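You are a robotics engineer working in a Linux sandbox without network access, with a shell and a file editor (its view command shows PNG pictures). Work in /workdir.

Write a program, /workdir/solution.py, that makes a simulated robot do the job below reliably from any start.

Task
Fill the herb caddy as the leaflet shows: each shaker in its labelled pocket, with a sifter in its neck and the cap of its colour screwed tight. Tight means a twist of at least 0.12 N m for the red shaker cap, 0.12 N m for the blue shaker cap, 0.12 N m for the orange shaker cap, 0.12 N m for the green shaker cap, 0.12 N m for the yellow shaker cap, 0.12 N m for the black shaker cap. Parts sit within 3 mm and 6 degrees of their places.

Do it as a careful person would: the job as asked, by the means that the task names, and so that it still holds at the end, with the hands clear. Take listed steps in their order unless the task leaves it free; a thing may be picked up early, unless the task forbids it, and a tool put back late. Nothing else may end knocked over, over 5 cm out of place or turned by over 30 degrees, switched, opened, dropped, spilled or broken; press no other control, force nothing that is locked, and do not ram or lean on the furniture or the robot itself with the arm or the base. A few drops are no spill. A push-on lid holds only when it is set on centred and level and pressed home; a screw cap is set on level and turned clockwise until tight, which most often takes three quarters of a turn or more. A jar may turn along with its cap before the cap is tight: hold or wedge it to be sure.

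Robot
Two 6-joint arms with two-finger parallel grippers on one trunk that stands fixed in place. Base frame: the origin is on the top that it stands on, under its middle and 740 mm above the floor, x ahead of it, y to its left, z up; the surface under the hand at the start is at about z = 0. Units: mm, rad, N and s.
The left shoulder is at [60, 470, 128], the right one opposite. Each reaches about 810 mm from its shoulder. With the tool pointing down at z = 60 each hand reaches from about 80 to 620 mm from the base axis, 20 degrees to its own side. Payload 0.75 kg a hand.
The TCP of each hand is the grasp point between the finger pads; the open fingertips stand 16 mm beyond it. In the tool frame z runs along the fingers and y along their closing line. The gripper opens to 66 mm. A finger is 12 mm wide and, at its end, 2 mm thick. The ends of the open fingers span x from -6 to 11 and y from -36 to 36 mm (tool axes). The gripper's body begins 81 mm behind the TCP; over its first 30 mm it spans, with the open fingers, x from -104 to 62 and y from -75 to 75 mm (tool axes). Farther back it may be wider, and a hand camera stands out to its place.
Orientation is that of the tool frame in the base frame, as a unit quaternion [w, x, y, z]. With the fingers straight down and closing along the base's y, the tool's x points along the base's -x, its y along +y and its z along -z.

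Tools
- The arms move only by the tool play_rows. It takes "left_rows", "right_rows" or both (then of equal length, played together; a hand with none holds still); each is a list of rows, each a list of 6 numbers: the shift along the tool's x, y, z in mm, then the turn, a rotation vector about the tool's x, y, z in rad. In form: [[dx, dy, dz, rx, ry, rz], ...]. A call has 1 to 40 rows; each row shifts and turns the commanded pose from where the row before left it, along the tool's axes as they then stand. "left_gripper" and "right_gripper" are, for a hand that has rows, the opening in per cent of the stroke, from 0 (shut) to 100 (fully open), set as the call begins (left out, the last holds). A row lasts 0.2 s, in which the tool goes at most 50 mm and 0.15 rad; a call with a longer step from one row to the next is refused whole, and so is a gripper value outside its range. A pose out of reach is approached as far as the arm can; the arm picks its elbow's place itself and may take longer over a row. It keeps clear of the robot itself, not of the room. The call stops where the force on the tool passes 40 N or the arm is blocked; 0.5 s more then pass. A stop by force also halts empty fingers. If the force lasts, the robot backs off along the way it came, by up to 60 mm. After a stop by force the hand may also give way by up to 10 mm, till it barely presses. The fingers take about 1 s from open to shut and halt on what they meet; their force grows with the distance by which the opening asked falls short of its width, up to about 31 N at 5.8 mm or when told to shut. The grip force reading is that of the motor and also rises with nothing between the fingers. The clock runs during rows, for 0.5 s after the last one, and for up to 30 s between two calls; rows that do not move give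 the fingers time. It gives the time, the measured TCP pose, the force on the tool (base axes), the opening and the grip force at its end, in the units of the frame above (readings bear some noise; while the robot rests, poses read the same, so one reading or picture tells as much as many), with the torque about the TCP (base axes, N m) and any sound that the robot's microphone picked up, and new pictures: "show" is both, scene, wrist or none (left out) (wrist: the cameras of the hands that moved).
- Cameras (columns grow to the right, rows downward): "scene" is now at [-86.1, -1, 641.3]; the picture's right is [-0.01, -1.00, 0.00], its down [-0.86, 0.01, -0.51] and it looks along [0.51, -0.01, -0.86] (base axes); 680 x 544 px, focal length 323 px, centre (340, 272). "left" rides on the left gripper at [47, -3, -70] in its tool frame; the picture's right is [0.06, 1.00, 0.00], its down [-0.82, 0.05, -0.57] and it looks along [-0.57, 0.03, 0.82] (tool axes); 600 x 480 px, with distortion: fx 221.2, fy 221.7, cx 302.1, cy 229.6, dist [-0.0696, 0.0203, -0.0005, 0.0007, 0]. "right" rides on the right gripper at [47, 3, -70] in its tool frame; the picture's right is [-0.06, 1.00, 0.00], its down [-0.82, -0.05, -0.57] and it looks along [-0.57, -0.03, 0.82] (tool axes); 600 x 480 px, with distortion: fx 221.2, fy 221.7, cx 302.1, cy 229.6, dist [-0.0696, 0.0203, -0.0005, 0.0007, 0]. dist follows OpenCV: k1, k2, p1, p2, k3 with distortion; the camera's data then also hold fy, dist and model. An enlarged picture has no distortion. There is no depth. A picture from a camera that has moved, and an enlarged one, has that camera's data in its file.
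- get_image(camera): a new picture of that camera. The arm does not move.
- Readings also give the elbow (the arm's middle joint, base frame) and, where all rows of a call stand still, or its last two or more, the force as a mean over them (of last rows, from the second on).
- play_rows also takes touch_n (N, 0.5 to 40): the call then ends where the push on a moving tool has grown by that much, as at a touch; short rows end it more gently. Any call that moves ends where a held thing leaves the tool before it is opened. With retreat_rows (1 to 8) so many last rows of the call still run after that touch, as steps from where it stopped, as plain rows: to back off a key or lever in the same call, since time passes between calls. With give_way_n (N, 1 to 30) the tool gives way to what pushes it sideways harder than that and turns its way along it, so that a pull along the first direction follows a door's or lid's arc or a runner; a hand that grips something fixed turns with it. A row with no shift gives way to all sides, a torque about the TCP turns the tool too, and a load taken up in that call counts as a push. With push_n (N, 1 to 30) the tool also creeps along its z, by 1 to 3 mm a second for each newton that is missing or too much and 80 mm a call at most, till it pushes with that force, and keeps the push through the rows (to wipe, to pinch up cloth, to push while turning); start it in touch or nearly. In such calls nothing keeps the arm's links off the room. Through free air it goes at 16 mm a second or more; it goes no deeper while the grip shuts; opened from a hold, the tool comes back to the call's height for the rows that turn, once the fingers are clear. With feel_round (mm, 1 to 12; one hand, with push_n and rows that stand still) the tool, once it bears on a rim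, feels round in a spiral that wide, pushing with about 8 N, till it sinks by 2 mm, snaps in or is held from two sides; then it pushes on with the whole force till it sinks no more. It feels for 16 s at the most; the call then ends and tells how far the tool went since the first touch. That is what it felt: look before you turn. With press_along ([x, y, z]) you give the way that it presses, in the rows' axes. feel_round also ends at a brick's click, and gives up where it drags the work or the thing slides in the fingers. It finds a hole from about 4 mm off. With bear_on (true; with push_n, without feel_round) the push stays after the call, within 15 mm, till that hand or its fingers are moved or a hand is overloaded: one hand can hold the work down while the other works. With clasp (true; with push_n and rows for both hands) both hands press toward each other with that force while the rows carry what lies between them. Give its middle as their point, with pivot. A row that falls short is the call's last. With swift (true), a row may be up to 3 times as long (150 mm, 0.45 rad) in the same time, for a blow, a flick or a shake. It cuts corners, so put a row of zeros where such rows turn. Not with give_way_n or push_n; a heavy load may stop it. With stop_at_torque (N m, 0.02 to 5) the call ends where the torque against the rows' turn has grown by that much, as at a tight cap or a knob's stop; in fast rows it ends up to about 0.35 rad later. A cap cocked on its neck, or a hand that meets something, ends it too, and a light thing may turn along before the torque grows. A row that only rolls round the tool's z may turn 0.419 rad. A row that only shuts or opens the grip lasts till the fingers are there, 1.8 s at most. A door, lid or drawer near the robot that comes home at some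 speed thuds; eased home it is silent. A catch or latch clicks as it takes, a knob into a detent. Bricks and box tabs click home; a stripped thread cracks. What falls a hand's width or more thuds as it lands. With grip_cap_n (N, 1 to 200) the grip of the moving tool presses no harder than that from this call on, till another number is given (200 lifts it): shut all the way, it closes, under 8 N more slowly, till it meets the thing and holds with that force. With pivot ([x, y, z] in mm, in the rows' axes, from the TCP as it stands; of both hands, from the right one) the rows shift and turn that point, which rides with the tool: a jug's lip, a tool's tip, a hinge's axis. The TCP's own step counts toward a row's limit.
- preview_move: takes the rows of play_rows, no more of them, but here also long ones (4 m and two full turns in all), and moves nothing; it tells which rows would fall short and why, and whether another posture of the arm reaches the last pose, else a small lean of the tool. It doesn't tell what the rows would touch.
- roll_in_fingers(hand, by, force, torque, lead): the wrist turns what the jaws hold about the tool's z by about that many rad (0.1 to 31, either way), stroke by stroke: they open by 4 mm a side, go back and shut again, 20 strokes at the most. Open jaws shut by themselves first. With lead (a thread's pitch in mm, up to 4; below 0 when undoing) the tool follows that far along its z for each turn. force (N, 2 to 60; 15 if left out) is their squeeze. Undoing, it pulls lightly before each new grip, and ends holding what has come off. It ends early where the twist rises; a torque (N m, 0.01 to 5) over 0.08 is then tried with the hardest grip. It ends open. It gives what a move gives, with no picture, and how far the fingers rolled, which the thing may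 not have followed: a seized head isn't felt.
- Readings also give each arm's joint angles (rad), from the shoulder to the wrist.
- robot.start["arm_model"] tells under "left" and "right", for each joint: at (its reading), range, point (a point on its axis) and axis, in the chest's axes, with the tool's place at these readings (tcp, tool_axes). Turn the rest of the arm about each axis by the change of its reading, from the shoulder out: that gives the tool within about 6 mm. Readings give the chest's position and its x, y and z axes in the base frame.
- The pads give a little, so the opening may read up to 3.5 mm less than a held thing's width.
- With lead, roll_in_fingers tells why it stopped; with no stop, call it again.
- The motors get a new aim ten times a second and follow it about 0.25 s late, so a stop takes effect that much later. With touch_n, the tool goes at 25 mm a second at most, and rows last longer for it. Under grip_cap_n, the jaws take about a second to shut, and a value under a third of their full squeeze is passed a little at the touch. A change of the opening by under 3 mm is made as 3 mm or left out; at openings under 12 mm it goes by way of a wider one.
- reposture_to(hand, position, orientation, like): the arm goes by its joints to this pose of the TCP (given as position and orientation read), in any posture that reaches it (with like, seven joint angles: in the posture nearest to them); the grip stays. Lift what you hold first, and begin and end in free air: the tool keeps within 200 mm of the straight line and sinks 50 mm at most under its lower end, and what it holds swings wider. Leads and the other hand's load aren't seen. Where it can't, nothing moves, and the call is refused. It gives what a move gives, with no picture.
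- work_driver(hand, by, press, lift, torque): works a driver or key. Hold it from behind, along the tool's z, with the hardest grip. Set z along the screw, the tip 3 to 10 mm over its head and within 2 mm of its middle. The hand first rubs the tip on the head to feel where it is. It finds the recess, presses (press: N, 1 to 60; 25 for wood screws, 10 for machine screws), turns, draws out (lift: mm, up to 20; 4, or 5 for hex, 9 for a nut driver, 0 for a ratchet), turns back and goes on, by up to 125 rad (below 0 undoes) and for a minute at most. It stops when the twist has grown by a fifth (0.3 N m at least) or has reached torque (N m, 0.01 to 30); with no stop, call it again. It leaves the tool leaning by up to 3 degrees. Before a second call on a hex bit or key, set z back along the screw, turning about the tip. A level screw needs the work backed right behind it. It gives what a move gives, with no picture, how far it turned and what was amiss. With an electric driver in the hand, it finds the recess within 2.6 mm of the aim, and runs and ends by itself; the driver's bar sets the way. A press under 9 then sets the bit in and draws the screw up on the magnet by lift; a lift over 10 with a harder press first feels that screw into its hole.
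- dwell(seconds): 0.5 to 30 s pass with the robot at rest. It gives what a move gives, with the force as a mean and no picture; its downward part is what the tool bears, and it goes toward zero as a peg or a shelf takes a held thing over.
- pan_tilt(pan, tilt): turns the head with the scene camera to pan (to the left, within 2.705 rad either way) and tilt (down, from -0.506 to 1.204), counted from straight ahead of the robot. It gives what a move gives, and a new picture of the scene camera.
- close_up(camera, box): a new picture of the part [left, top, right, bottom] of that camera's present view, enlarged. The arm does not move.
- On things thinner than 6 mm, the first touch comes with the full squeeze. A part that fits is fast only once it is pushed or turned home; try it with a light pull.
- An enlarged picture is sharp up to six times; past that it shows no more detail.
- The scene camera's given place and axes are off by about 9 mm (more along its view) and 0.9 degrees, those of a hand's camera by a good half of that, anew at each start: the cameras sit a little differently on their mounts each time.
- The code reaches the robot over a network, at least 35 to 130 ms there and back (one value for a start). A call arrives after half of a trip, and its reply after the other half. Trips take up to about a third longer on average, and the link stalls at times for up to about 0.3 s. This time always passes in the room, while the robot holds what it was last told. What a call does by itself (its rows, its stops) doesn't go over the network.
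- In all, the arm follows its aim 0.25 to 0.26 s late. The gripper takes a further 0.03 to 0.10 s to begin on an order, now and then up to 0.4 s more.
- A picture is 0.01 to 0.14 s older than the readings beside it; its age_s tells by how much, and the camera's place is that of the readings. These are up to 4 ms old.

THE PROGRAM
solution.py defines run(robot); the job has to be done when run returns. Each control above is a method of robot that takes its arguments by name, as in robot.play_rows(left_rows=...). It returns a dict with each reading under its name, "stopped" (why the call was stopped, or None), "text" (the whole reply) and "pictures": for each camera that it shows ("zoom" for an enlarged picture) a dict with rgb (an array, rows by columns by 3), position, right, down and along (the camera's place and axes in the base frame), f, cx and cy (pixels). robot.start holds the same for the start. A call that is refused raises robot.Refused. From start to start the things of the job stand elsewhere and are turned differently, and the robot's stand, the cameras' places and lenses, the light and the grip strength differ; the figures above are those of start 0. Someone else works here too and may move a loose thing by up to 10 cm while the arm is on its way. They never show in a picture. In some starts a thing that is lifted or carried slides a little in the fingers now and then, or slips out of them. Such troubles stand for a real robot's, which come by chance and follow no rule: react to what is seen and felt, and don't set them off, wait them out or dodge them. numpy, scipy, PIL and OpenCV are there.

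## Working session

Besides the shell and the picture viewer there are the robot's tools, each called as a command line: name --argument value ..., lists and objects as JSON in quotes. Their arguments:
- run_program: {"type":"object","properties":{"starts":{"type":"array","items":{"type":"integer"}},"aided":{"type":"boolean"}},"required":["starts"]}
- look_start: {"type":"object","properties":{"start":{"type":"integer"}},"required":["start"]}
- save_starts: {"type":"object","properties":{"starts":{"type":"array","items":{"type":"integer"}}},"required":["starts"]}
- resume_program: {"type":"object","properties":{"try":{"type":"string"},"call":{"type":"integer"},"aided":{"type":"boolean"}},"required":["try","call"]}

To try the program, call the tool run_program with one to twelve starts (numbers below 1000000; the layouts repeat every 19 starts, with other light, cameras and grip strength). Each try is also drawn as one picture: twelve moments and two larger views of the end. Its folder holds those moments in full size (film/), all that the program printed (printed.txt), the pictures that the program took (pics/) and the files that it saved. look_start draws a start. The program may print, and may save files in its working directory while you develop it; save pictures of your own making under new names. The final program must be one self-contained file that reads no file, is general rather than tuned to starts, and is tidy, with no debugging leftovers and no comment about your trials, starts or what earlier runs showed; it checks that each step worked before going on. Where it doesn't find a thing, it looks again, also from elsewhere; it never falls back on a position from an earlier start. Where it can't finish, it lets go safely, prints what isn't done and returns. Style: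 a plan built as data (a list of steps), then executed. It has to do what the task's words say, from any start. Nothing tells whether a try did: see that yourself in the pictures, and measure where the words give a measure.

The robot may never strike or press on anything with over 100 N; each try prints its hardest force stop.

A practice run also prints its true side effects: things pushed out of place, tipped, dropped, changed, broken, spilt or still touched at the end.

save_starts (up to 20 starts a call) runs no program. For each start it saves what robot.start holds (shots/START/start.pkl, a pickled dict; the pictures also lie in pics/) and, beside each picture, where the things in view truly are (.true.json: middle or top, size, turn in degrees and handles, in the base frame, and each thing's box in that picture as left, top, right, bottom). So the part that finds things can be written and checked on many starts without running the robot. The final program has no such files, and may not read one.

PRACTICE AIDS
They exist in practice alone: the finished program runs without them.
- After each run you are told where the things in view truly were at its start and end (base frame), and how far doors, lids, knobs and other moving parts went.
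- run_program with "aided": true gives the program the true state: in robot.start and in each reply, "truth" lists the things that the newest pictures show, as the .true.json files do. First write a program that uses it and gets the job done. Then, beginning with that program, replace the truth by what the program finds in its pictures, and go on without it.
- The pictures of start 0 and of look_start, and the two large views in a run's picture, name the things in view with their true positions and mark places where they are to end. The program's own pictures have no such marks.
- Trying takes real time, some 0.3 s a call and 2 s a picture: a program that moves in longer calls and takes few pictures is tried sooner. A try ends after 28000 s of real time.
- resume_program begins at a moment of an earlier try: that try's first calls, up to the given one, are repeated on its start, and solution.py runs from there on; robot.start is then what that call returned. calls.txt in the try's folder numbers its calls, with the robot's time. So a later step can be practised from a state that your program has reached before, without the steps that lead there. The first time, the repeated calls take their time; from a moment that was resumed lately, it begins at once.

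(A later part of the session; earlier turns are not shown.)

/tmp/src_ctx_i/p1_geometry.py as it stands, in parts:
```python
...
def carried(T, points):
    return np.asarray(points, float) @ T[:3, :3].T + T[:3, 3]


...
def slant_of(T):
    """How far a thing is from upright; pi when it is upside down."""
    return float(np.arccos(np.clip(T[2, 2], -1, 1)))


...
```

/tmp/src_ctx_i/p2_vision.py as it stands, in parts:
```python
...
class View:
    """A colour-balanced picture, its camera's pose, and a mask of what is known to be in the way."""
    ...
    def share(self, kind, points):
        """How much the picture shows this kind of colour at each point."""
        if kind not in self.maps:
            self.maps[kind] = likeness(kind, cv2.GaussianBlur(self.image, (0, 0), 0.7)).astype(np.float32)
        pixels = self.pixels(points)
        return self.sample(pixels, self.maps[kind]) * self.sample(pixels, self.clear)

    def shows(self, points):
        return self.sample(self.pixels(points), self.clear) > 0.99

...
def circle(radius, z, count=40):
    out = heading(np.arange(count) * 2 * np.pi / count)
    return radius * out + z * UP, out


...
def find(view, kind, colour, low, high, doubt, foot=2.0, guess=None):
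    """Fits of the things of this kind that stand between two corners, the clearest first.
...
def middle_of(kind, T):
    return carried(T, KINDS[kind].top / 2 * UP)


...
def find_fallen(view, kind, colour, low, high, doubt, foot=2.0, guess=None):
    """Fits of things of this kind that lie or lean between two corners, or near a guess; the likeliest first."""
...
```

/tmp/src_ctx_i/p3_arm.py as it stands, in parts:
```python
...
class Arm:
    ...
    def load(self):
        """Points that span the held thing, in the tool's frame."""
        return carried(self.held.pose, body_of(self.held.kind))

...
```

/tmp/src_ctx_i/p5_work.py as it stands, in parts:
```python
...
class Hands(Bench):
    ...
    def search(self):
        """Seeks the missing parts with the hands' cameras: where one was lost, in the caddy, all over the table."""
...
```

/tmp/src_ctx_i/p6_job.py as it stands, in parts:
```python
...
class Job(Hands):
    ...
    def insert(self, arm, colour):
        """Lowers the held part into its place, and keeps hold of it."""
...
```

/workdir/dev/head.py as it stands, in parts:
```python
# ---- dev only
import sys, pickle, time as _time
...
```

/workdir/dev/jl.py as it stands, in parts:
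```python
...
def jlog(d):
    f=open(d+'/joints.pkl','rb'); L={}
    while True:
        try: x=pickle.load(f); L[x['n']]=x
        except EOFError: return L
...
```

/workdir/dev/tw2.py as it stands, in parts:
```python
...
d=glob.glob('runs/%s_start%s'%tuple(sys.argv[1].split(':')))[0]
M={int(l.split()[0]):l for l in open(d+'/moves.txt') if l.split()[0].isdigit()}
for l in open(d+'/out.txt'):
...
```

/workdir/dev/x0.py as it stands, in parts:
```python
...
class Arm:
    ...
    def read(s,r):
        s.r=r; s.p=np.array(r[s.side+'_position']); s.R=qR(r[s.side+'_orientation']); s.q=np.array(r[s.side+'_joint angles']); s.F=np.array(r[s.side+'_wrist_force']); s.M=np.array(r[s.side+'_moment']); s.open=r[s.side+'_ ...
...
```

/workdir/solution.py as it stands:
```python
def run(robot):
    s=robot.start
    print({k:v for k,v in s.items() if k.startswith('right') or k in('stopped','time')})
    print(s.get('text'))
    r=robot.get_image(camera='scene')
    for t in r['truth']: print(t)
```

resume_program --try "055_start310" --call 183 --aided true

```text
start 310: the program ran to its end; ended at 344 s after 1 calls; force stops 2, the hardest at 64 N; side effects: hs chilli is still touched; picture: runs/059_start310/film.png
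truly, at the start (base frame, mm): bamboo herb caddy middle [352.0, -29.0, 17.0], turned 178.0 degrees; garlic shaker middle [431.0, 326.0, 41.0], turned -92.0 degrees; white sifter middle [285.0, 317.0, 11.0], turned -87.0 degrees; oregano shaker middle [435.0, 254.0, 41.0], turned -83.0 degrees; white sifter middle [289.0, 245.0, 11.0], turned -87.0 degrees; salt shaker middle [439.0, 182.0, 41.0], turned -79.0 degrees; white sifter middle [294.0, 173.0, 11.0], turned -87.0 degrees; chilli shaker middle [449.0, -226.0, 41.0], turned -93.0 degrees; white sifter middle [303.0, -231.0, 11.0], turned -88.0 degrees; pepper shaker middle [452.0, -298.0, 41.0], turned -84.0 degrees; white sifter middle [306.0, -303.0, 11.0], turned -88.0 degrees; seasoning shaker middle [454.0, -370.0, 41.0], turned -80.0 degrees; white sifter middle [288.0, -362.0, 11.0], turned 40.0 degrees; red shaker cap middle [358.0, 321.0, 15.0], turned -87.0 degrees; blue shaker cap middle [362.0, 250.0, 15.0], turned -87.0 degrees; orange shaker cap middle [366.0, 178.0, 15.0], turned -87.0 degrees
truly, at the end (base frame, mm): bamboo herb caddy middle [336.0, 61.0, 17.0], turned 154.0 degrees; garlic shaker middle [478.0, 342.0, 41.0], turned -106.0 degrees; white sifter middle [334.0, 370.0, 11.0], turned -101.0 degrees; oregano shaker middle [464.0, 272.0, 41.0], turned -97.0 degrees; white sifter middle [320.0, 300.0, 11.0], turned -101.0 degrees; salt shaker middle [450.0, 201.0, 41.0], turned -93.0 degrees; white sifter middle [307.0, 229.0, 11.0], turned -101.0 degrees; chilli shaker middle [416.0, -203.0, 53.0], turned -96.0 degrees; white sifter middle [249.0, -169.0, 14.0], turned -49.0 degrees; pepper shaker middle [417.0, -274.0, 41.0], turned -87.0 degrees; white sifter middle [239.0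, -231.0, 11.0], turned -23.0 degrees; seasoning shaker middle [224.0, -8.0, 37.0], turned 165.0 degrees; white sifter middle [239.0, -325.0, 11.0], turned 58.0 degrees; red shaker cap middle [406.0, 356.0, 15.0], turned -101.0 degrees; blue shaker cap middle [392.0, 286.0, 15.0], turned -101.0 degrees; orange shaker cap middle [378.0, 215.0, 15.0], turned -101.0 degrees
ht_joint angles: [0.674, 0.382, 0.0, 1.564, -0.045, 1.182, -0.803]
right_elbow: [191.1, -366.1, 384.1]
chest position: [-0.0, -0.1, 128.0]
chest axes: [[1.0, 0.0, 0.0], [0.0, 1.0, 0.0], [0.0, 0.0, 1.0]]
head pan, tilt: [-0.056, 1.044]
stops so far: 2, the hardest at 64 N
{'name': 'bamboo herb caddy', 'centre': [336.0, 61.0, 17.0], 'size': [240.0, 170.0, 34.0], 'yaw': 154.0, 'tilt': 0, 'foot_top_z': [0.0, 34.0]}
{'name': 'garlic shaker', 'centre': [478.0, 342.0, 41.0], 'size': [42.0, 42.0, 74.0], 'yaw': -106.0, 'tilt': 0, 'foot_top_z': [4.0, 78.0]}
{'name': 'white sifter', 'centre': [334.0, 370.0, 11.0], 'size': [36.0, 36.0, 14.0], 'yaw': -101.0, 'tilt': 0, 'foot_top_z': [4.0, 18.0]}
{'name': 'oregano shaker', 'centre': [464.0, 272.0, 41.0], 'size': [42.0, 42.0, 74.0], 'yaw': -97.0, 'tilt': 0, 'foot_top_z': [4.0, 78.0]}
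{'name': 'white sifter', 'centre': [320.0, 300.0, 11.0], 'size': [36.0, 36.0, 14.0], 'yaw': -101.0, 'tilt': 0, 'foot_top_z': [4.0, 18.0]}
{'name': 'salt shaker', 'centre': [450.0, 201.0, 41.0], 'size': [42.0, 42.0, 74.0], 'yaw': -93.0, 'tilt': 0, 'foot_top_z': [4.0, 78.0]}
{'name': 'white sifter', 'centre': [307.0, 229.0, 11.0], 'size': [36.0, 36.0, 14.0], 'yaw': -101.0, 'tilt': 0, 'foot_top_z': [4.0, 18.0]}
{'name': 'chilli shaker', 'centre': [416.0, -203.0, 53.0], 'size': [42.0, 42.0, 74.0], 'yaw': -96.0, 'tilt': 0, 'foot_top_z': [16.0, 91.0]}
{'name': 'white sifter', 'centre': [249.0, -169.0, 14.0], 'size': [36.0, 36.0, 14.0], 'yaw': -49.0, 'tilt': 16, 'foot_top_z': [1.0, 28.0]}
{'name': 'pepper shaker', 'centre': [417.0, -274.0, 41.0], 'size': [42.0, 42.0, 74.0], 'yaw': -87.0, 'tilt': 0, 'foot_top_z': [4.0, 78.0]}
{'name': 'white sifter', 'centre': [239.0, -231.0, 11.0], 'size': [36.0, 36.0, 14.0], 'yaw': -23.0, 'tilt': 0, 'foot_top_z': [4.0, 18.0]}
{'name': 'seasoning shaker', 'centre': [224.0, -8.0, 37.0], 'size': [42.0, 42.0, 74.0], 'yaw': 165.0, 'tilt': 0, 'foot_top_z': [0.0, 74.0]}
{'name': 'white sifter', 'centre': [239.0, -325.0, 11.0], 'size': [36.0, 36.0, 14.0], 'yaw': 58.0, 'tilt': 0, 'foot_top_z': [4.0, 18.0]}
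{'name': 'red shaker cap', 'centre': [406.0, 356.0, 15.0], 'size': [44.0, 44.0, 22.0], 'yaw': -101.0, 'tilt': 0, 'foot_top_z': [4.0, 27.0]}
{'name': 'blue shaker cap', 'centre': [392.0, 286.0, 15.0], 'size': [44.0, 44.0, 22.0], 'yaw': -101.0, 'tilt': 0, 'foot_top_z': [4.0, 27.0]}
{'name': 'orange shaker cap', 'centre': [378.0, 215.0, 15.0], 'size': [44.0, 44.0, 22.0], 'yaw': -101.0, 'tilt': 0, 'foot_top_z': [4.0, 27.0]}
```

resume_program --try "055_start310" --call 184 --aided true

```text
start 310: the program ran to its end; ended at 350 s after 1 calls; force stops 0; side effects: hs chilli is still touched; picture: runs/060_start310/film.png
truly, at the start (base frame, mm): bamboo herb caddy middle [352.0, -29.0, 17.0], turned 178.0 degrees; garlic shaker middle [431.0, 326.0, 41.0], turned -92.0 degrees; white sifter middle [285.0, 317.0, 11.0], turned -87.0 degrees; oregano shaker middle [435.0, 254.0, 41.0], turned -83.0 degrees; white sifter middle [289.0, 245.0, 11.0], turned -87.0 degrees; salt shaker middle [439.0, 182.0, 41.0], turned -79.0 degrees; white sifter middle [294.0, 173.0, 11.0], turned -87.0 degrees; chilli shaker middle [449.0, -226.0, 41.0], turned -93.0 degrees; white sifter middle [303.0, -231.0, 11.0], turned -88.0 degrees; pepper shaker middle [452.0, -298.0, 41.0], turned -84.0 degrees; white sifter middle [306.0, -303.0, 11.0], turned -88.0 degrees; seasoning shaker middle [454.0, -370.0, 41.0], turned -80.0 degrees; white sifter middle [288.0, -362.0, 11.0], turned 40.0 degrees; red shaker cap middle [358.0, 321.0, 15.0], turned -87.0 degrees; blue shaker cap middle [362.0, 250.0, 15.0], turned -87.0 degrees; orange shaker cap middle [366.0, 178.0, 15.0], turned -87.0 degrees
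truly, at the end (base frame, mm): bamboo herb caddy middle [336.0, 61.0, 17.0], turned 154.0 degrees; garlic shaker middle [478.0, 342.0, 41.0], turned -106.0 degrees; white sifter middle [334.0, 370.0, 11.0], turned -101.0 degrees; oregano shaker middle [464.0, 272.0, 41.0], turned -97.0 degrees; white sifter middle [320.0, 300.0, 11.0], turned -101.0 degrees; salt shaker middle [450.0, 201.0, 41.0], turned -93.0 degrees; white sifter middle [307.0, 229.0, 11.0], turned -101.0 degrees; chilli shaker middle [300.0, -38.0, 88.0], turned 168.0 degrees; white sifter middle [249.0, -169.0, 14.0], turned -49.0 degrees; pepper shaker middle [417.0, -274.0, 41.0], turned -87.0 degrees; white sifter middle [239.0, -231.0, 11.0], turned -23.0 degrees; seasoning shaker middle [224.0, -8.0, 37.0], turned 165.0 degrees; white sifter middle [239.0, -325.0, 11.0], turned 58.0 degrees; red shaker cap middle [406.0, 356.0, 15.0], turned -101.0 degrees; blue shaker cap middle [392.0, 286.0, 15.0], turned -101.0 degrees; orange shaker cap middle [378.0, 215.0, 15.0], turned -101.0 degrees
]
right_elbow: [154.0, -294.0, 360.0]
right joints allow a turn about the tool's z of: [1.745, -4.189]
chest position: [-0.0, -0.1, 128.0]
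chest axes: [[1.0, 0.0, 0.0], [0.0, 1.0, 0.0], [0.0, 0.0, 1.0]]
head pan, tilt: [-0.056, 1.044]
stops so far: 2, the hardest at 64 N
{'name': 'bamboo herb caddy', 'centre': [336.0, 61.0, 17.0], 'size': [240.0, 170.0, 34.0], 'yaw': 154.0, 'tilt': 0, 'foot_top_z': [0.0, 34.0]}
{'name': 'garlic shaker', 'centre': [478.0, 342.0, 41.0], 'size': [42.0, 42.0, 74.0], 'yaw': -106.0, 'tilt': 0, 'foot_top_z': [4.0, 78.0]}
{'name': 'white sifter', 'centre': [334.0, 370.0, 11.0], 'size': [36.0, 36.0, 14.0], 'yaw': -101.0, 'tilt': 0, 'foot_top_z': [4.0, 18.0]}
{'name': 'oregano shaker', 'centre': [464.0, 272.0, 41.0], 'size': [42.0, 42.0, 74.0], 'yaw': -97.0, 'tilt': 0, 'foot_top_z': [4.0, 78.0]}
{'name': 'white sifter', 'centre': [320.0, 300.0, 11.0], 'size': [36.0, 36.0, 14.0], 'yaw': -101.0, 'tilt': 0, 'foot_top_z': [4.0, 18.0]}
{'name': 'salt shaker', 'centre': [450.0, 201.0, 41.0], 'size': [42.0, 42.0, 74.0], 'yaw': -93.0, 'tilt': 0, 'foot_top_z': [4.0, 78.0]}
{'name': 'white sifter', 'centre': [307.0, 229.0, 11.0], 'size': [36.0, 36.0, 14.0], 'yaw': -101.0, 'tilt': 0, 'foot_top_z': [4.0, 18.0]}
{'name': 'chilli shaker', 'centre': [300.0, -38.0, 88.0], 'size': [42.0, 42.0, 74.0], 'yaw': 168.0, 'tilt': 0, 'foot_top_z': [51.0, 125.0]}
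{'name': 'white sifter', 'centre': [249.0, -169.0, 14.0], 'size': [36.0, 36.0, 14.0], 'yaw': -49.0, 'tilt': 16, 'foot_top_z': [1.0, 28.0]}
{'name': 'pepper shaker', 'centre': [417.0, -274.0, 41.0], 'size': [42.0, 42.0, 74.0], 'yaw': -87.0, 'tilt': 0, 'foot_top_z': [4.0, 78.0]}
{'name': 'white sifter', 'centre': [239.0, -231.0, 11.0], 'size': [36.0, 36.0, 14.0], 'yaw': -23.0, 'tilt': 0, 'foot_top_z': [4.0, 18.0]}
{'name': 'seasoning shaker', 'centre': [224.0, -8.0, 37.0], 'size': [42.0, 42.0, 74.0], 'yaw': 165.0, 'tilt': 0, 'foot_top_z': [0.0, 74.0]}
{'name': 'white sifter', 'centre': [239.0, -325.0, 11.0], 'size': [36.0, 36.0, 14.0], 'yaw': 58.0, 'tilt': 0, 'foot_top_z': [4.0, 18.0]}
{'name': 'red shaker cap', 'centre': [406.0, 356.0, 15.0], 'size': [44.0, 44.0, 22.0], 'yaw': -101.0, 'tilt': 0, 'foot_top_z': [4.0, 27.0]}
{'name': 'blue shaker cap', 'centre': [392.0, 286.0, 15.0], 'size': [44.0, 44.0, 22.0], 'yaw': -101.0, 'tilt': 0, 'foot_top_z': [4.0, 27.0]}
{'name': 'orange shaker cap', 'centre': [378.0, 215.0, 15.0], 'size': [44.0, 44.0, 22.0], 'yaw': -101.0, 'tilt': 0, 'foot_top_z': [4.0, 27.0]}
```

```bash
cd /workdir && cat > dev/slides.py <<'E'
import glob,pickle,numpy as np,re,collections
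W={'shaker':42.3,'cap':43.8,'sifter':35.6}
n=collections.Counter(); runs=0
for d in sorted(glob.glob('runs/0*')):
    try: L=open(d+'/moves.txt').read().split('\n'); f=open(d+'/joints.pkl','rb')
    except: continue
    src=open(d+'/solution.py').read()
    forced='FORCE' in src[src.find('# ---- dev only'):].upper().replace('WRIST_FORCE','').replace('GRASP_FORCE','')
    R={}
    try:
        while 1: r=pickle.load(f); R[r['n']]=r
    except Exception: pass
    op={}
    for l in L:
        m=re.match(r'(\d+) [\d.]+ (play|repo) (\w+) (\d+) (\{.*?\}) .* op ([\d.]+) ([\d.]+)',l)
        if m: op[int(m[1])]=(m[2],m[3],int(m[4]),m[5],float(m[6]),l)
    last={}; since={}
    for k in sorted(op):
        t,side,rows,o,w,l=op[k]
        if 'gripper' in o:
            last[side]=w if "gripper': 0.0" in o and w>25 else None; since[side]=0
            if last[side]: n['grips']+=1
            continue
        if last.get(side):
            since[side]+=1
            if abs(w-last[side])>1.5:
                print(d[5:],k,'held',R.get(k,{}).get('held'),'call after grip',since[side],t,'rows',rows,last[side],'->',w,l.split(' op ')[1][10:90])
                last[side]=w if w>25 else None
print(n)
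E
python3 dev/slides.py | tail -120
```

```text
024_start0 109 held shaker call after grip 2 play rows 23 41.4 -> 0.0 topped in row 5 (left hand): the held thing left the tool; the commanded pose is
024_start4 52 held shaker call after grip 2 play rows 30 41.2 -> 0.0 topped in row 20 (right hand): the held thing left the tool; the commanded pose 
024_start6 494 held None call after grip 15 play rows 18 42.8 -> 0.0 topped in row 14 (right hand): the held thing left the tool; the commanded pose 
024_start6 519 held None call after grip 8 play rows 39 42.6 -> 0.0 topped in row 10 (right hand): the held thing left the tool; the commanded pose 
024_start6 551 held None call after grip 15 play rows 39 42.6 -> 0.0 topped in row 13 (right hand): the held thing left the tool; the commanded pose 
025_start1 96 held sifter call after grip 4 play rows 4 33.8 -> 0.0 topped in row 4 (right hand): the held thing left the tool; the commanded pose i
025_start4 337 held shaker call after grip 2 play rows 13 41.2 -> 0.0 topped in row 5 (left hand): the held thing left the tool; the commanded pose is
026_start3 149 held shaker call after grip 2 play rows 32 41.2 -> 0.0 topped in row 11 (right hand): the held thing left the tool; the commanded pose 
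026_start4 85 held shaker call after grip 2 play rows 15 41.2 -> 0.0 topped in row 5 (left hand): the held thing left the tool; the commanded pose is
030_start0 51 held shaker call after grip 2 play rows 4 41.4 -> 0.0 topped in row 4 (right hand): the held thing left the tool; the commanded pose i
038_start112 1086 held cap call after grip 77 play rows 6 41.5 -> 39.7  
040_start121 182 held shaker call after grip 3 play rows 40 41.3 -> 0.0 topped in row 5 (left hand): the held thing left the tool; the commanded pose is
040_start121 229 held shaker call after grip 3 play rows 40 41.3 -> 0.0 topped in row 18 (right hand): the held thing left the tool; the commanded pose 
045_start134 767 held sifter call after grip 3 play rows 35 33.9 -> 0.0 topped in row 29 (left hand): the held thing left the tool; the commanded pose i
045_start138 191 held shaker call after grip 5 play rows 4 40.3 -> 35.4  
045_start139 173 held shaker call after grip 3 play rows 40 41.3 -> 0.0 topped in row 31 (left hand): the held thing left the tool; the commanded pose i
045_start140 1098 held cap call after grip 95 play rows 37 41.9 -> 28.6 topped in row 8 (left hand): the force on the tool passed its limit at 48 N (the
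046_start139 85 held None call after grip 3 play rows 35 41.3 -> 0.0 topped in row 5 (right hand): the held thing left the tool; the commanded pose i
046_start139 507 held None call after grip 1 repo rows 0 42.0 -> 5.4 opped (left hand): the held thing left the tool; the commanded pose is now the m
046_start142 256 held None call after grip 3 play rows 24 41.3 -> 0.0 topped in row 6 (left hand): the held thing left the tool; the commanded pose is
046_start143 224 held None call after grip 3 play rows 38 41.2 -> 0.0 topped in row 8 (left hand): the held thing left the tool; the commanded pose is
046_start143 258 held shaker call after grip 5 play rows 5 44.2 -> 42.6  
046_start143 346 held shaker call after grip 3 play rows 39 41.2 -> 34.3  
052_start145 198 held None call after grip 3 play rows 37 41.2 -> 0.0 topped in row 11 (right hand): the held thing left the tool; the commanded pose 
052_start147 128 held shaker call after grip 1 play rows 3 41.3 -> 35.3  
052_start147 262 held shaker call after grip 1 play rows 3 41.3 -> 35.3  
052_start147 518 held cap call after grip 5 play rows 4 43.9 -> 42.1  
052_start152 224 held None call after grip 2 repo rows 0 41.4 -> 35.2  
052_start158 126 held None call after grip 3 play rows 26 41.6 -> 0.0 topped in row 15 (left hand): the held thing left the tool; the commanded pose i
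Counter({'grips': 2563})
```

```bash
cd /workdir && python3 - <<'E'
import glob,re,numpy as np
for d in sorted(glob.glob('runs/0[3-5]*')):
    try: L=open(d+'/out.txt').read().split('\n')
    except: continue
    for i,l in enumerate(L):
        if l.strip().startswith('check_held'):
            p=L[i-1]
            m=re.search(r'see (\w+) (\w+) w8 \[(.*?)\] s([\d.]+)',p)
            if m:
                v=np.array(m[3].split(),float)
                if np.linalg.norm(v[:3])>4: print(d[5:],m[1],m[2],v,m[4],l.strip()[11:])
            elif 'NONE' in p: print(d[5:],p.strip())
E
```

```text
034_start100 shaker red [-0.4  0.3 -5.3  0.5  0.2 -0.1] 0.77 [ 3.  -0.2 64. ] y-89.9 t0.5 p-1 #118-119
034_start101 cap green [-4.4  1.6  0.4  8.2 17.1 -0.2] 1.00 [-5.9  0.6 19.1] y27.2 t27.6 p28 #691-692
034_start104 sifter None [-3.9 -0.8 -4.2  0.7 -1.7  0.3] 0.67 [-2.2  0.3 29.8] y60.1 t4.0 p-4 #259-260
034_start107 cap blue [ 2.2  1.5 -3.2 -0.4  0.5 -1.8] 0.61 [-2.  -0.4 25. ] y168.5 t0.5 p-0 #589-590
034_start107 cap blue [-5.2 -3.4 -1.5 -0.8 -0.2 -0.2] 0.64 [-7.5  0.  24. ] y168.7 t4.9 p-5 #610-611
034_start109 sifter None [-4.4  0.4 -2.6 -0.3 -2.1 -2.1] 0.68 [-2.9 -1.2 27.8] y16.0 t3.1 p-3 #356-357
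038_start104 shaker black [ 1.9 -0.1 -4.1 -0.8 -1.2  0. ] 0.63 [ 2.  -0.1 61.6] y180.0 t1.4 p1 #275-276
038_start112 sifter None [-3.2  2.5  0.2  0.6  0.8 -0.1] 0.97 [-0.3 -1.6 24.2] y90.1 t0.9 p1 #485-486
038_start112 see cap black w8 NONE #1071
038_start112 see cap black w8 NONE #1084
038_start112 cap black [-4.2  2.9  6.9  4.4  0.3  1.8] 0.50 [13.5 -1.8  7.7] y15.9 t49.0 p-49 #1116-1117
040_start114 shaker black [ 0.7  0.8 -4.7  0.6  0.2  0.2] 0.76 [ 3.6  0.5 63. ] y-0.2 t0.7 p-0 #232-233
040_start121 shaker orange [ 0.7 -0.3 -5.8 -0.6 -0.9  0.6] 0.79 [ 3.5  1.2 64.6] y89.8 t1.7 p-1 #84-85
041_start124 shaker green [ 0.1  0.5 -5.   0.4 -0.6  0.1] 0.82 [ 2.4 -0.5 63.4] y-90.1 t0.5 p-0 #176-177
041_start127 shaker blue [-0.2  0.9 -5.   0.9  0.   0.3] 0.86 [ 2.6 -0.2 62.7] y-0.3 t0.9 p-1 #174-175
041_start211 shaker yellow [-0.  -0.3 -5.7 -0.2  0.3 -0.3] 0.88 [ 3.6 -0.  62.6] y0.3 t0.3 p0 #237-238
041_start212 shaker green [ 0.1  0.3 -4.5  0.5  0.   0.8] 0.81 [ 3.7  0.3 61.9] y89.2 t0.6 p-0 #140-141
045_start133 cap red [ 5.3  0.6  1.6 -6.8 -9.   0.4] 0.76 [17.6 -0.3 17.7] y1.4 t57.8 p-58 #525-526
045_start134 shaker blue [-0.2  1.9 -8.6  1.2 -9.7 -2.6] 0.78 [-22.5  -2.   48.1] y-179.1 t30.9 p31 #265-266
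045_start134 shaker black [-3.3 -0.4 -8.   0.8  1.7 -0.5] 0.66 [ 0.5  0.2 71.5] y-179.3 t3.2 p3 #433-434
045_start134 sifter None [ 4.   1.2  0.5  0.2 -0.2 15.7] 0.98 [ 7.6 -0.1 23.4] y-89.5 t1.0 p-1 #723-724
045_start137 shaker black [ 2.3  0.2 -7.2 -0.8 -0.8  0.9] 0.56 [ 3.  -3.  67.1] y-90.3 t3.9 p2 #288-289
045_start138 cap blue [ 3.9 -0.   1.2  1.   0.2 -2.4] 0.81 [-3.9 -0.2 -2.4] y-28.0 t49.8 p130 #882-883
045_start139 shaker red [ 0.2 -0.1 -9.1  0.1 -0.9 -0.2] 0.78 [ 3.9 -0.  67.6] y0.2 t0.8 p1 #108-109
045_start140 shaker green [ 3.  -1.8 -3.3 -0.1 -2.4  1.1] 0.52 [-0.9 -1.3 61.2] y-1.1 t2.4 p2 #300-301
045_start140 see shaker green w8 NONE #325
045_start140 cap blue [-0.7  0.2  6.4 -0.  -0.1 -0.6] 1.00 [-2.2  0.  15. ] y-47.1 t0.4 p-0 #967-968
045_start140 cap blue [-0.5 -0.2  5.7 -1.   4.2 -0.2] 0.86 [-2.8  0.2  9.2] y-46.8 t3.9 p4 #987-988
045_start141 shaker black [-2.4 -8.7 -4.7 -2.6 -0.8 -0.7] 0.54 [-4.6 -1.7 63.4] y90.7 t2.4 p2 #220-221
045_start141 see shaker black w8 NONE #232
045_start141 shaker black [-8.5  6.1  6.8  7.8  8.7  0.3] 0.48 [-3.3 -5.6 58.4] y87.8 t2.0 p-1 #295-296
046_start138 shaker orange [-1.5  0.5  5.3 -0.8  5.2 -0.3] 0.76 [-34.2  -0.4  40.2] y-179.0 t45.3 p45 #158-159
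046_start138 see shaker blue w8 NONE #302
046_start138 shaker blue [ -1.6  30.6 -13.7  27.1   1.7  -4. ] 0.48 [34.6 -1.5 72.1] y-85.3 t27.4 p-27 #315-316
046_start141 shaker orange [ 5.7  0.5  0.7 -1.8  0.3  1.7] 0.67 [-32.6   1.   46.3] y177.5 t40.1 p40 #129-130
046_start141 shaker green [ -0.3  -0.7 -18.9  -1.6   0.6  -0.3] 0.88 [ 1.9 -0.6 79.2] y-89.6 t1.7 p2 #271-272
046_start142 shaker green [-0.   0.2 -4.9  1.   0.3 -0.5] 0.84 [ 2.3 -0.  61.5] y-89.5 t1.1 p-1 #135-136
046_start142 shaker green [ 0.2 -0.1 -4.8  0.1  0.2 -0.3] 0.77 [ 2.6 -0.1 63.5] y0.2 t0.1 p-0 #155-156
046_start143 shaker red [-0.   0.1 -5.8 -0.3  0.2  0.4] 0.81 [ 3.2  0.  64.2] y-0.4 t0.4 p-0 #142-143
046_start143 shaker yellow [-29.9   2.2  -5.2   2.8  24.8   0.9] 0.58 [-27.2   1.6  64. ] y-1.0 t24.6 p25 #347-348
046_start143 see shaker yellow w8 NONE #362
046_start143 shaker yellow [ 1.4  0.9 -7.2 -2.2  8.8  0.7] 0.66 [-24.8   0.7  48.8] y179.0 t31.3 p31 #410-411
046_start143 see sifter None w8 NONE #945
052_start145 shaker yellow [-9.9 -6.5  1.6 -5.7  9.5  0.8] 0.83 [-7.7  0.8 57.3] y-0.8 t11.0 p11 #322-323
052_start145 shaker yellow [  0.3 -11.2   0.4 -10.9  -0.1  -0.7] 0.82 [ 3.4  0.4 58.6] y-0.2 t0.2 p0 #336-337
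052_start146 shaker orange [ 0.2  0.  -4.9  0.1  0.2  0.7] 0.80 [ 3.3  0.  62.3] y89.3 t0.4 p-0 #84-85
052_start147 shaker red [  0.2  -2.  -19.   -0.4  -0.1   0.1] 0.86 [ 5.4 -0.2 77.5] y89.9 t0.5 p-1 #130-131
052_start147 shaker yellow [  1.   -6.9 -13.1 -14.2  -5.4  -4.6] 0.85 [-4.6 -2.  72. ] y4.6 t15.7 p16 #265-266
052_start147 shaker yellow [-1.   4.1 -7.8  4.4  0.6  0.1] 0.74 [-1.5 -2.9 80.3] y4.6 t11.3 p11 #279-280
052_start147 cap orange [-0.4 -4.9 -6.6 -3.1 -0.7 -2.2] 0.87 [-4.6  0.9 27.3] y-58.7 t3.5 p3 #515-516
052_start152 shaker green [ 0.3  0.5 -5.1  1.3  0.1 -0.2] 0.69 [ 3.  -0.4 63.4] y-89.8 t1.3 p-0 #200-201
052_start152 shaker blue [ -0.2   1.9 -19.7   0.5  -0.1  -0.2] 0.90 [ 4.5  0.5 77.2] y-89.8 t0.3 p-0 #226-227
052_start156 shaker red [ 0.  -0.1 -4.5  0.   0.1  0.7] 0.76 [ 2.8  0.  62.9] y-90.7 t0.3 p0 #115-116
054_start160 shaker yellow [-0.6  0.2 -4.4  0.2  0.5 -0.5] 0.81 [ 3.5 -0.6 62.5] y-89.5 t0.5 p0 #225-226
```

```bash
cd /workdir && ls runs/056_start310/ runs/056_start310/pics | tr '\n' ' '; ls runs/*/fit_*cap.pkl | wc -l; grep -h -B0 "fallen \[" runs/04[5-9]*/out.txt runs/05[0-4]*/out.txt runs/03[5-9]*/out.txt | wc -l; grep -A2 "see cap .* w20" runs/0[3-5]*/out.txt | grep -A1 "fallen" | grep examine | cut -c1-150 | head -50
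```

```text
runs/056_start310/: calls.txt film film.png fit_0061_cap.pkl joints.pkl moves.txt out.txt pics printed.txt solution.py state_01.pkl state_02.pkl state_03.pkl state_04.pkl state_bring84.pkl  runs/056_start310/pics: 000_left.json 000_left.png 000_right.json 000_right.png 000_scene.json 000_scene.png 006_scene.json 006_scene.png 007_zoom.json 007_zoom.png 008_zoom.json 008_zoom.png 009_zoom.json 009_zoom.png 013_right.json 013_right.png 017_right.json 017_right.png 020_right.json 020_right.png 024_right.json 024_right.png 028_right.json 028_right.png 031_right.json 031_right.png 035_right.json 035_right.png 039_right.json 039_right.png 045_left.json 045_left.png 049_left.json 049_left.png 053_left.json 053_left.png 056_left.json 056_left.png 061_left.json 061_left.png 064_left.json 064_left.png 068_left.json 068_left.png 072_left.json 072_left.png 076_zoom.json 076_zoom.png 082_right.json 082_right.png 084_right.json 084_right.png 093_right.json 093_right.png 097_zoom.json 097_zoom.png 099_zoom.json 099_zoom.png 107_scene.json 107_scene.png 143
275
runs/046_start138/out.txt-    examine ('[ 149.  -146.1   14.1]', 'slant 176') #804-805
runs/046_start140/out.txt-    examine ('[284.  142.1  24.7]', 'slant 91') #635-636
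runs/046_start140/out.txt-    examine ('[284.  141.9  24.6]', 'slant 91') #637-638
runs/046_start140/out.txt-    examine ('[100.6 222.6  24.4]', 'slant 91') #666-667
runs/046_start140/out.txt-    examine ('[100.3 222.9  24.5]', 'slant 91') #668-669
runs/056_start310/out.txt-    examine ('[347.4  37.2  43.6]', 'slant 70') #60-61
```

```bash
cd /workdir && cat > dev/fill.py <<'E'
import sys,glob,pickle,numpy as np
sys.path.insert(0,'dev'); from offs import *
def load(f):
    d=pickle.load(open(f,'rb')); v=View.__new__(View); v.__dict__.update(d['view']); v.image=v.image.astype('f4'); v.clear=v.clear.astype('f4'); return d,v
def fill(v,colour,T):
    pts=carried(T,np.vstack([circle(r,z,12)[0] for r in (9,18) for z in (3,CAP_TOP-3)]))
    s=v.shows(pts); return v.share(colour,pts)[s].mean() if s.any() else -1
if __name__=='__main__':
  for f in sorted(glob.glob('runs/0[3-5]*/fit_*cap.pkl')):
    d,v=load(f); T=d['fit'] and d['fit'][0]; tag=''
    if T is None and d['within']==20:
        p=d['guess'][:3,3]; F=find_fallen(v,'cap',d['colour'],p[:2]-30,p[:2]+30,FALLEN,p[2]); 
        if F: T=F[0].pose; tag='fallen s%.2f'%F[0].seen
    if T is not None: print(f[5:],d['colour'],d['within'],middle_of('cap',T),round(np.degrees(slant_of(T))),d['fit'] and round(d['fit'][1],2),tag,'FILL %.2f'%fill(v,d['colour'],T))
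E
python3 dev/fill.py
```

```text
030_start5/fit_0095_cap.pkl green 20 [ 304.5 -213.    15.4] 7 None fallen s0.99 FILL 1.00
030_start5/fit_0096_cap.pkl green 20 [ 303.6 -212.1   20.2] 11 None fallen s0.80 FILL 1.00
030_start5/fit_0113_cap.pkl yellow 20 [ 321.1 -257.3   14.3] 1 0.9  FILL 1.00
033_start0/fit_0173_cap.pkl orange 8 [386.2 270.3  14.2] 178 0.69  FILL 0.57
033_start5/fit_0071_cap.pkl orange 8 [329.2 253.5  15.8] 3 0.76  FILL 0.90
033_start5/fit_0170_cap.pkl black 8 [  88.9 -136.4   36.6] 88 0.79  FILL 1.00
033_start7/fit_0133_cap.pkl red 20 [309.9 389.1  17.8] 0 None fallen s1.00 FILL 1.00
033_start7/fit_0187_cap.pkl orange 8 [409.3 134.5  26.4] 92 0.87  FILL 1.00
034_start100/fit_0452_cap.pkl orange 8 [  72.2 -224.6   36.2] 13 1.0  FILL 1.00
034_start100/fit_0617_cap.pkl green 8 [306.8 112.   89.2] 2 0.79  FILL 1.00
034_start100/fit_0770_cap.pkl black 10 [270.1  10.3  92.8] 4 0.59  FILL 0.94
034_start101/fit_0574_cap.pkl red 8 [313.6 -35.6  99.3] 2 0.69  FILL 0.96
034_start101/fit_0636_cap.pkl green 8 [382.4 -45.  124.9] 2 0.76  FILL 0.98
034_start101/fit_0680_cap.pkl green 8 [381.1 -44.6 123.2] 5 0.61  FILL 1.00
034_start101/fit_0692_cap.pkl green 8 [ 104.3 -240.3   30.8] 27 1.0  FILL 1.00
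034_start101/fit_0791_cap.pkl green 8 [381.9 -43.2 125.9] 3 0.79  FILL 0.96
034_start102/fit_0657_cap.pkl black 8 [318.7  64.   92.1] 2 0.6  FILL 0.96
034_start102/fit_0827_cap.pkl black 8 [329.9  99.4  32.6] 66 0.97  FILL 1.00
034_start103/fit_0398_cap.pkl orange 8 [326.1 248.5  12.3] 16 0.52  FILL 0.97
034_start103/fit_0405_cap.pkl orange 8 [255.3 133.1 123.8] 1 0.49  FILL 0.85
034_start103/fit_0416_cap.pkl orange 8 [258.2 131.4 130.1] 2 0.58  FILL 0.87
034_start103/fit_0507_cap.pkl red 10 [253.4  58.3  88. ] 1 0.48  FILL 0.99
034_start107/fit_0572_cap.pkl blue 8 [156.8  64.9  31.7] 1 0.61  FILL 0.72
034_start107/fit_0582_cap.pkl blue 8 [157.7  62.9  11.3] 16 0.53  FILL 0.99
034_start107/fit_0590_cap.pkl blue 8 [405.3 -33.2 124. ] 0 0.61  FILL 0.99
034_start107/fit_0611_cap.pkl blue 8 [398.5 -34.5  91.1] 2 0.64  FILL 1.00
034_start107/fit_0743_cap.pkl yellow 8 [ 120.9 -240.5   31.1] 12 1.0  FILL 0.88
034_start107/fit_0760_cap.pkl yellow 8 [ 266.8 -104.7  127.1] 1 0.74  FILL 0.85
034_start110/fit_0519_cap.pkl green 8 [ 147.1 -227.9   11.3] 5 0.69  FILL 0.96
034_start110/fit_0598_cap.pkl blue 8 [170.5  -4.   11.5] 4 0.76  FILL 0.99
034_start110/fit_0710_cap.pkl black 10 [316.2 -32.6  92.9] 6 0.49  FILL 0.90
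038_start105/fit_0676_cap.pkl blue 20 [320.2 291.   18.2] 1 None fallen s1.00 FILL 1.00
038_start105/fit_0833_cap.pkl black 10 [291.9  -4.7  89.9] 0 0.61  FILL 0.88
038_start108/fit_0820_cap.pkl blue 10 [296.9 -39.9  92.2] 0 0.54  FILL 1.00
038_start109/fit_0944_cap.pkl yellow 8 [154.6 -72.5  34.4] 0 0.97  FILL 1.00
038_start112/fit_1094_cap.pkl black 20 [166.5 -94.1  21. ] 93 None fallen s0.65 FILL 0.74
038_start112/fit_1117_cap.pkl black 8 [ 114.5 -195.4   43.8] 89 0.5  FILL 0.98
040_start114/fit_0799_cap.pkl black 10 [319.7  -5.3  90.3] 0 0.57  FILL 0.94
040_start115/fit_0663_cap.pkl green 20 [170.5   1.7  11.1] 0 0.59  FILL 1.00
040_start115/fit_0780_cap.pkl blue 10 [310.5 -38.4  91.4] 0 0.47  FILL 0.95
040_start118/fit_0772_cap.pkl black 8 [280.8   4.8  91.6] 1 0.59  FILL 0.85
040_start119/fit_0784_cap.pkl black 10 [247.4  10.   91.7] 0 0.48  FILL 0.94
040_start120/fit_0790_cap.pkl black 10 [326.1 -33.2  91.9] 0 0.53  FILL 0.92
041_start123/fit_0785_cap.pkl yellow 8 [391.5  40.4 129.5] 3 0.96  FILL 1.00
041_start125/fit_0730_cap.pkl black 8 [292.4  12.1  92.7] 2 0.51  FILL 0.77
045_start133/fit_0506_cap.pkl red 20 [288.9 174.3  21.2] 155 None fallen s0.97 FILL 1.00
045_start133/fit_0526_cap.pkl red 8 [ 80.2 194.9  37.7] 98 0.76  FILL 0.98
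045_start138/fit_0684_cap.pkl green 8 [297.8 115.7 131.8] 0 0.96  FILL 0.97
045_start138/fit_0883_cap.pkl blue 8 [  80.6 -178.3   27.6] 179 0.81  FILL 0.51
045_start140/fit_0689_cap.pkl orange 20 [293.6 162.7  17.7] 0 0.53  FILL 0.52
045_start140/fit_0707_cap.pkl orange 8 [ 82.3 223.1  26.4] 178 0.68  FILL 0.85
045_start140/fit_0717_cap.pkl orange 8 [ 77.8 224.7  35.5] 90 0.94  FILL 1.00
045_start140/fit_0968_cap.pkl blue 8 [227.6  70.2 124.7] 1 1.0  FILL 0.93
045_start140/fit_0988_cap.pkl blue 8 [223.3  70.6 122.6] 5 0.86  FILL 0.93
046_start138/fit_0136_cap.pkl black 20 [ 323.5 -339.4   16.8] 0 0.88  FILL 0.92
046_start138/fit_0823_cap.pkl green 8 [  80.  -223.6   26.7] 179 0.86  FILL 0.68
046_start140/fit_0489_cap.pkl red 20 [309.3 374.8  18.4] 1 None fallen s1.00 FILL 1.00
046_start140/fit_0636_cap.pkl blue 20 [284.  142.2  25.1] 91 None fallen s0.94 FILL 1.00
046_start140/fit_0638_cap.pkl blue 20 [284.1 141.9  24.6] 91 None fallen s0.94 FILL 1.00
046_start140/fit_0667_cap.pkl blue 20 [100.7 222.7  25.2] 91 None fallen s0.99 FILL 0.95
046_start140/fit_0669_cap.pkl blue 20 [100.3 223.   24.6] 91 None fallen s0.98 FILL 0.95
046_start140/fit_0894_cap.pkl yellow 20 [369.1  41.8  95.5] 3 None fallen s0.83 FILL 1.00
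046_start140/fit_0896_cap.pkl yellow 20 [372.3  42.2  96.7] 31 None fallen s0.83 FILL 1.00
046_start140/fit_0928_cap.pkl yellow 20 [368.9  41.4  96. ] 1 None fallen s0.86 FILL 0.57
046_start142/fit_0660_cap.pkl red 8 [309.5 -37.1 126.9] 0 0.53  FILL 0.57
052_start147/fit_0516_cap.pkl orange 8 [154.5 -72.5  25.1] 3 0.87  FILL 0.99
052_start151/fit_0063_cap.pkl black 20 [ 322.4 -329.9   17.5] 0 None fallen s1.00 FILL 1.00
052_start151/fit_0514_cap.pkl red 8 [292.3   5.  124.3] 1 0.59  FILL 0.76
052_start151/fit_0573_cap.pkl green 20 [138.4 -92.5  11.4] 0 0.61  FILL 1.00
052_start153/fit_0608_cap.pkl green 8 [166.1   4.4  26.2] 0 0.86  FILL 0.97
052_start157/fit_0498_cap.pkl red 20 [331.9 393.3  17.1] 1 None fallen s0.88 FILL 1.00
054_start159/fit_0522_cap.pkl red 8 [291.  -21.8 126.9] 0 0.6  FILL 0.64
056_start310/fit_0061_cap.pkl black 20 [347.3  37.2  43.7] 70 None fallen s0.73 FILL 0.17
```

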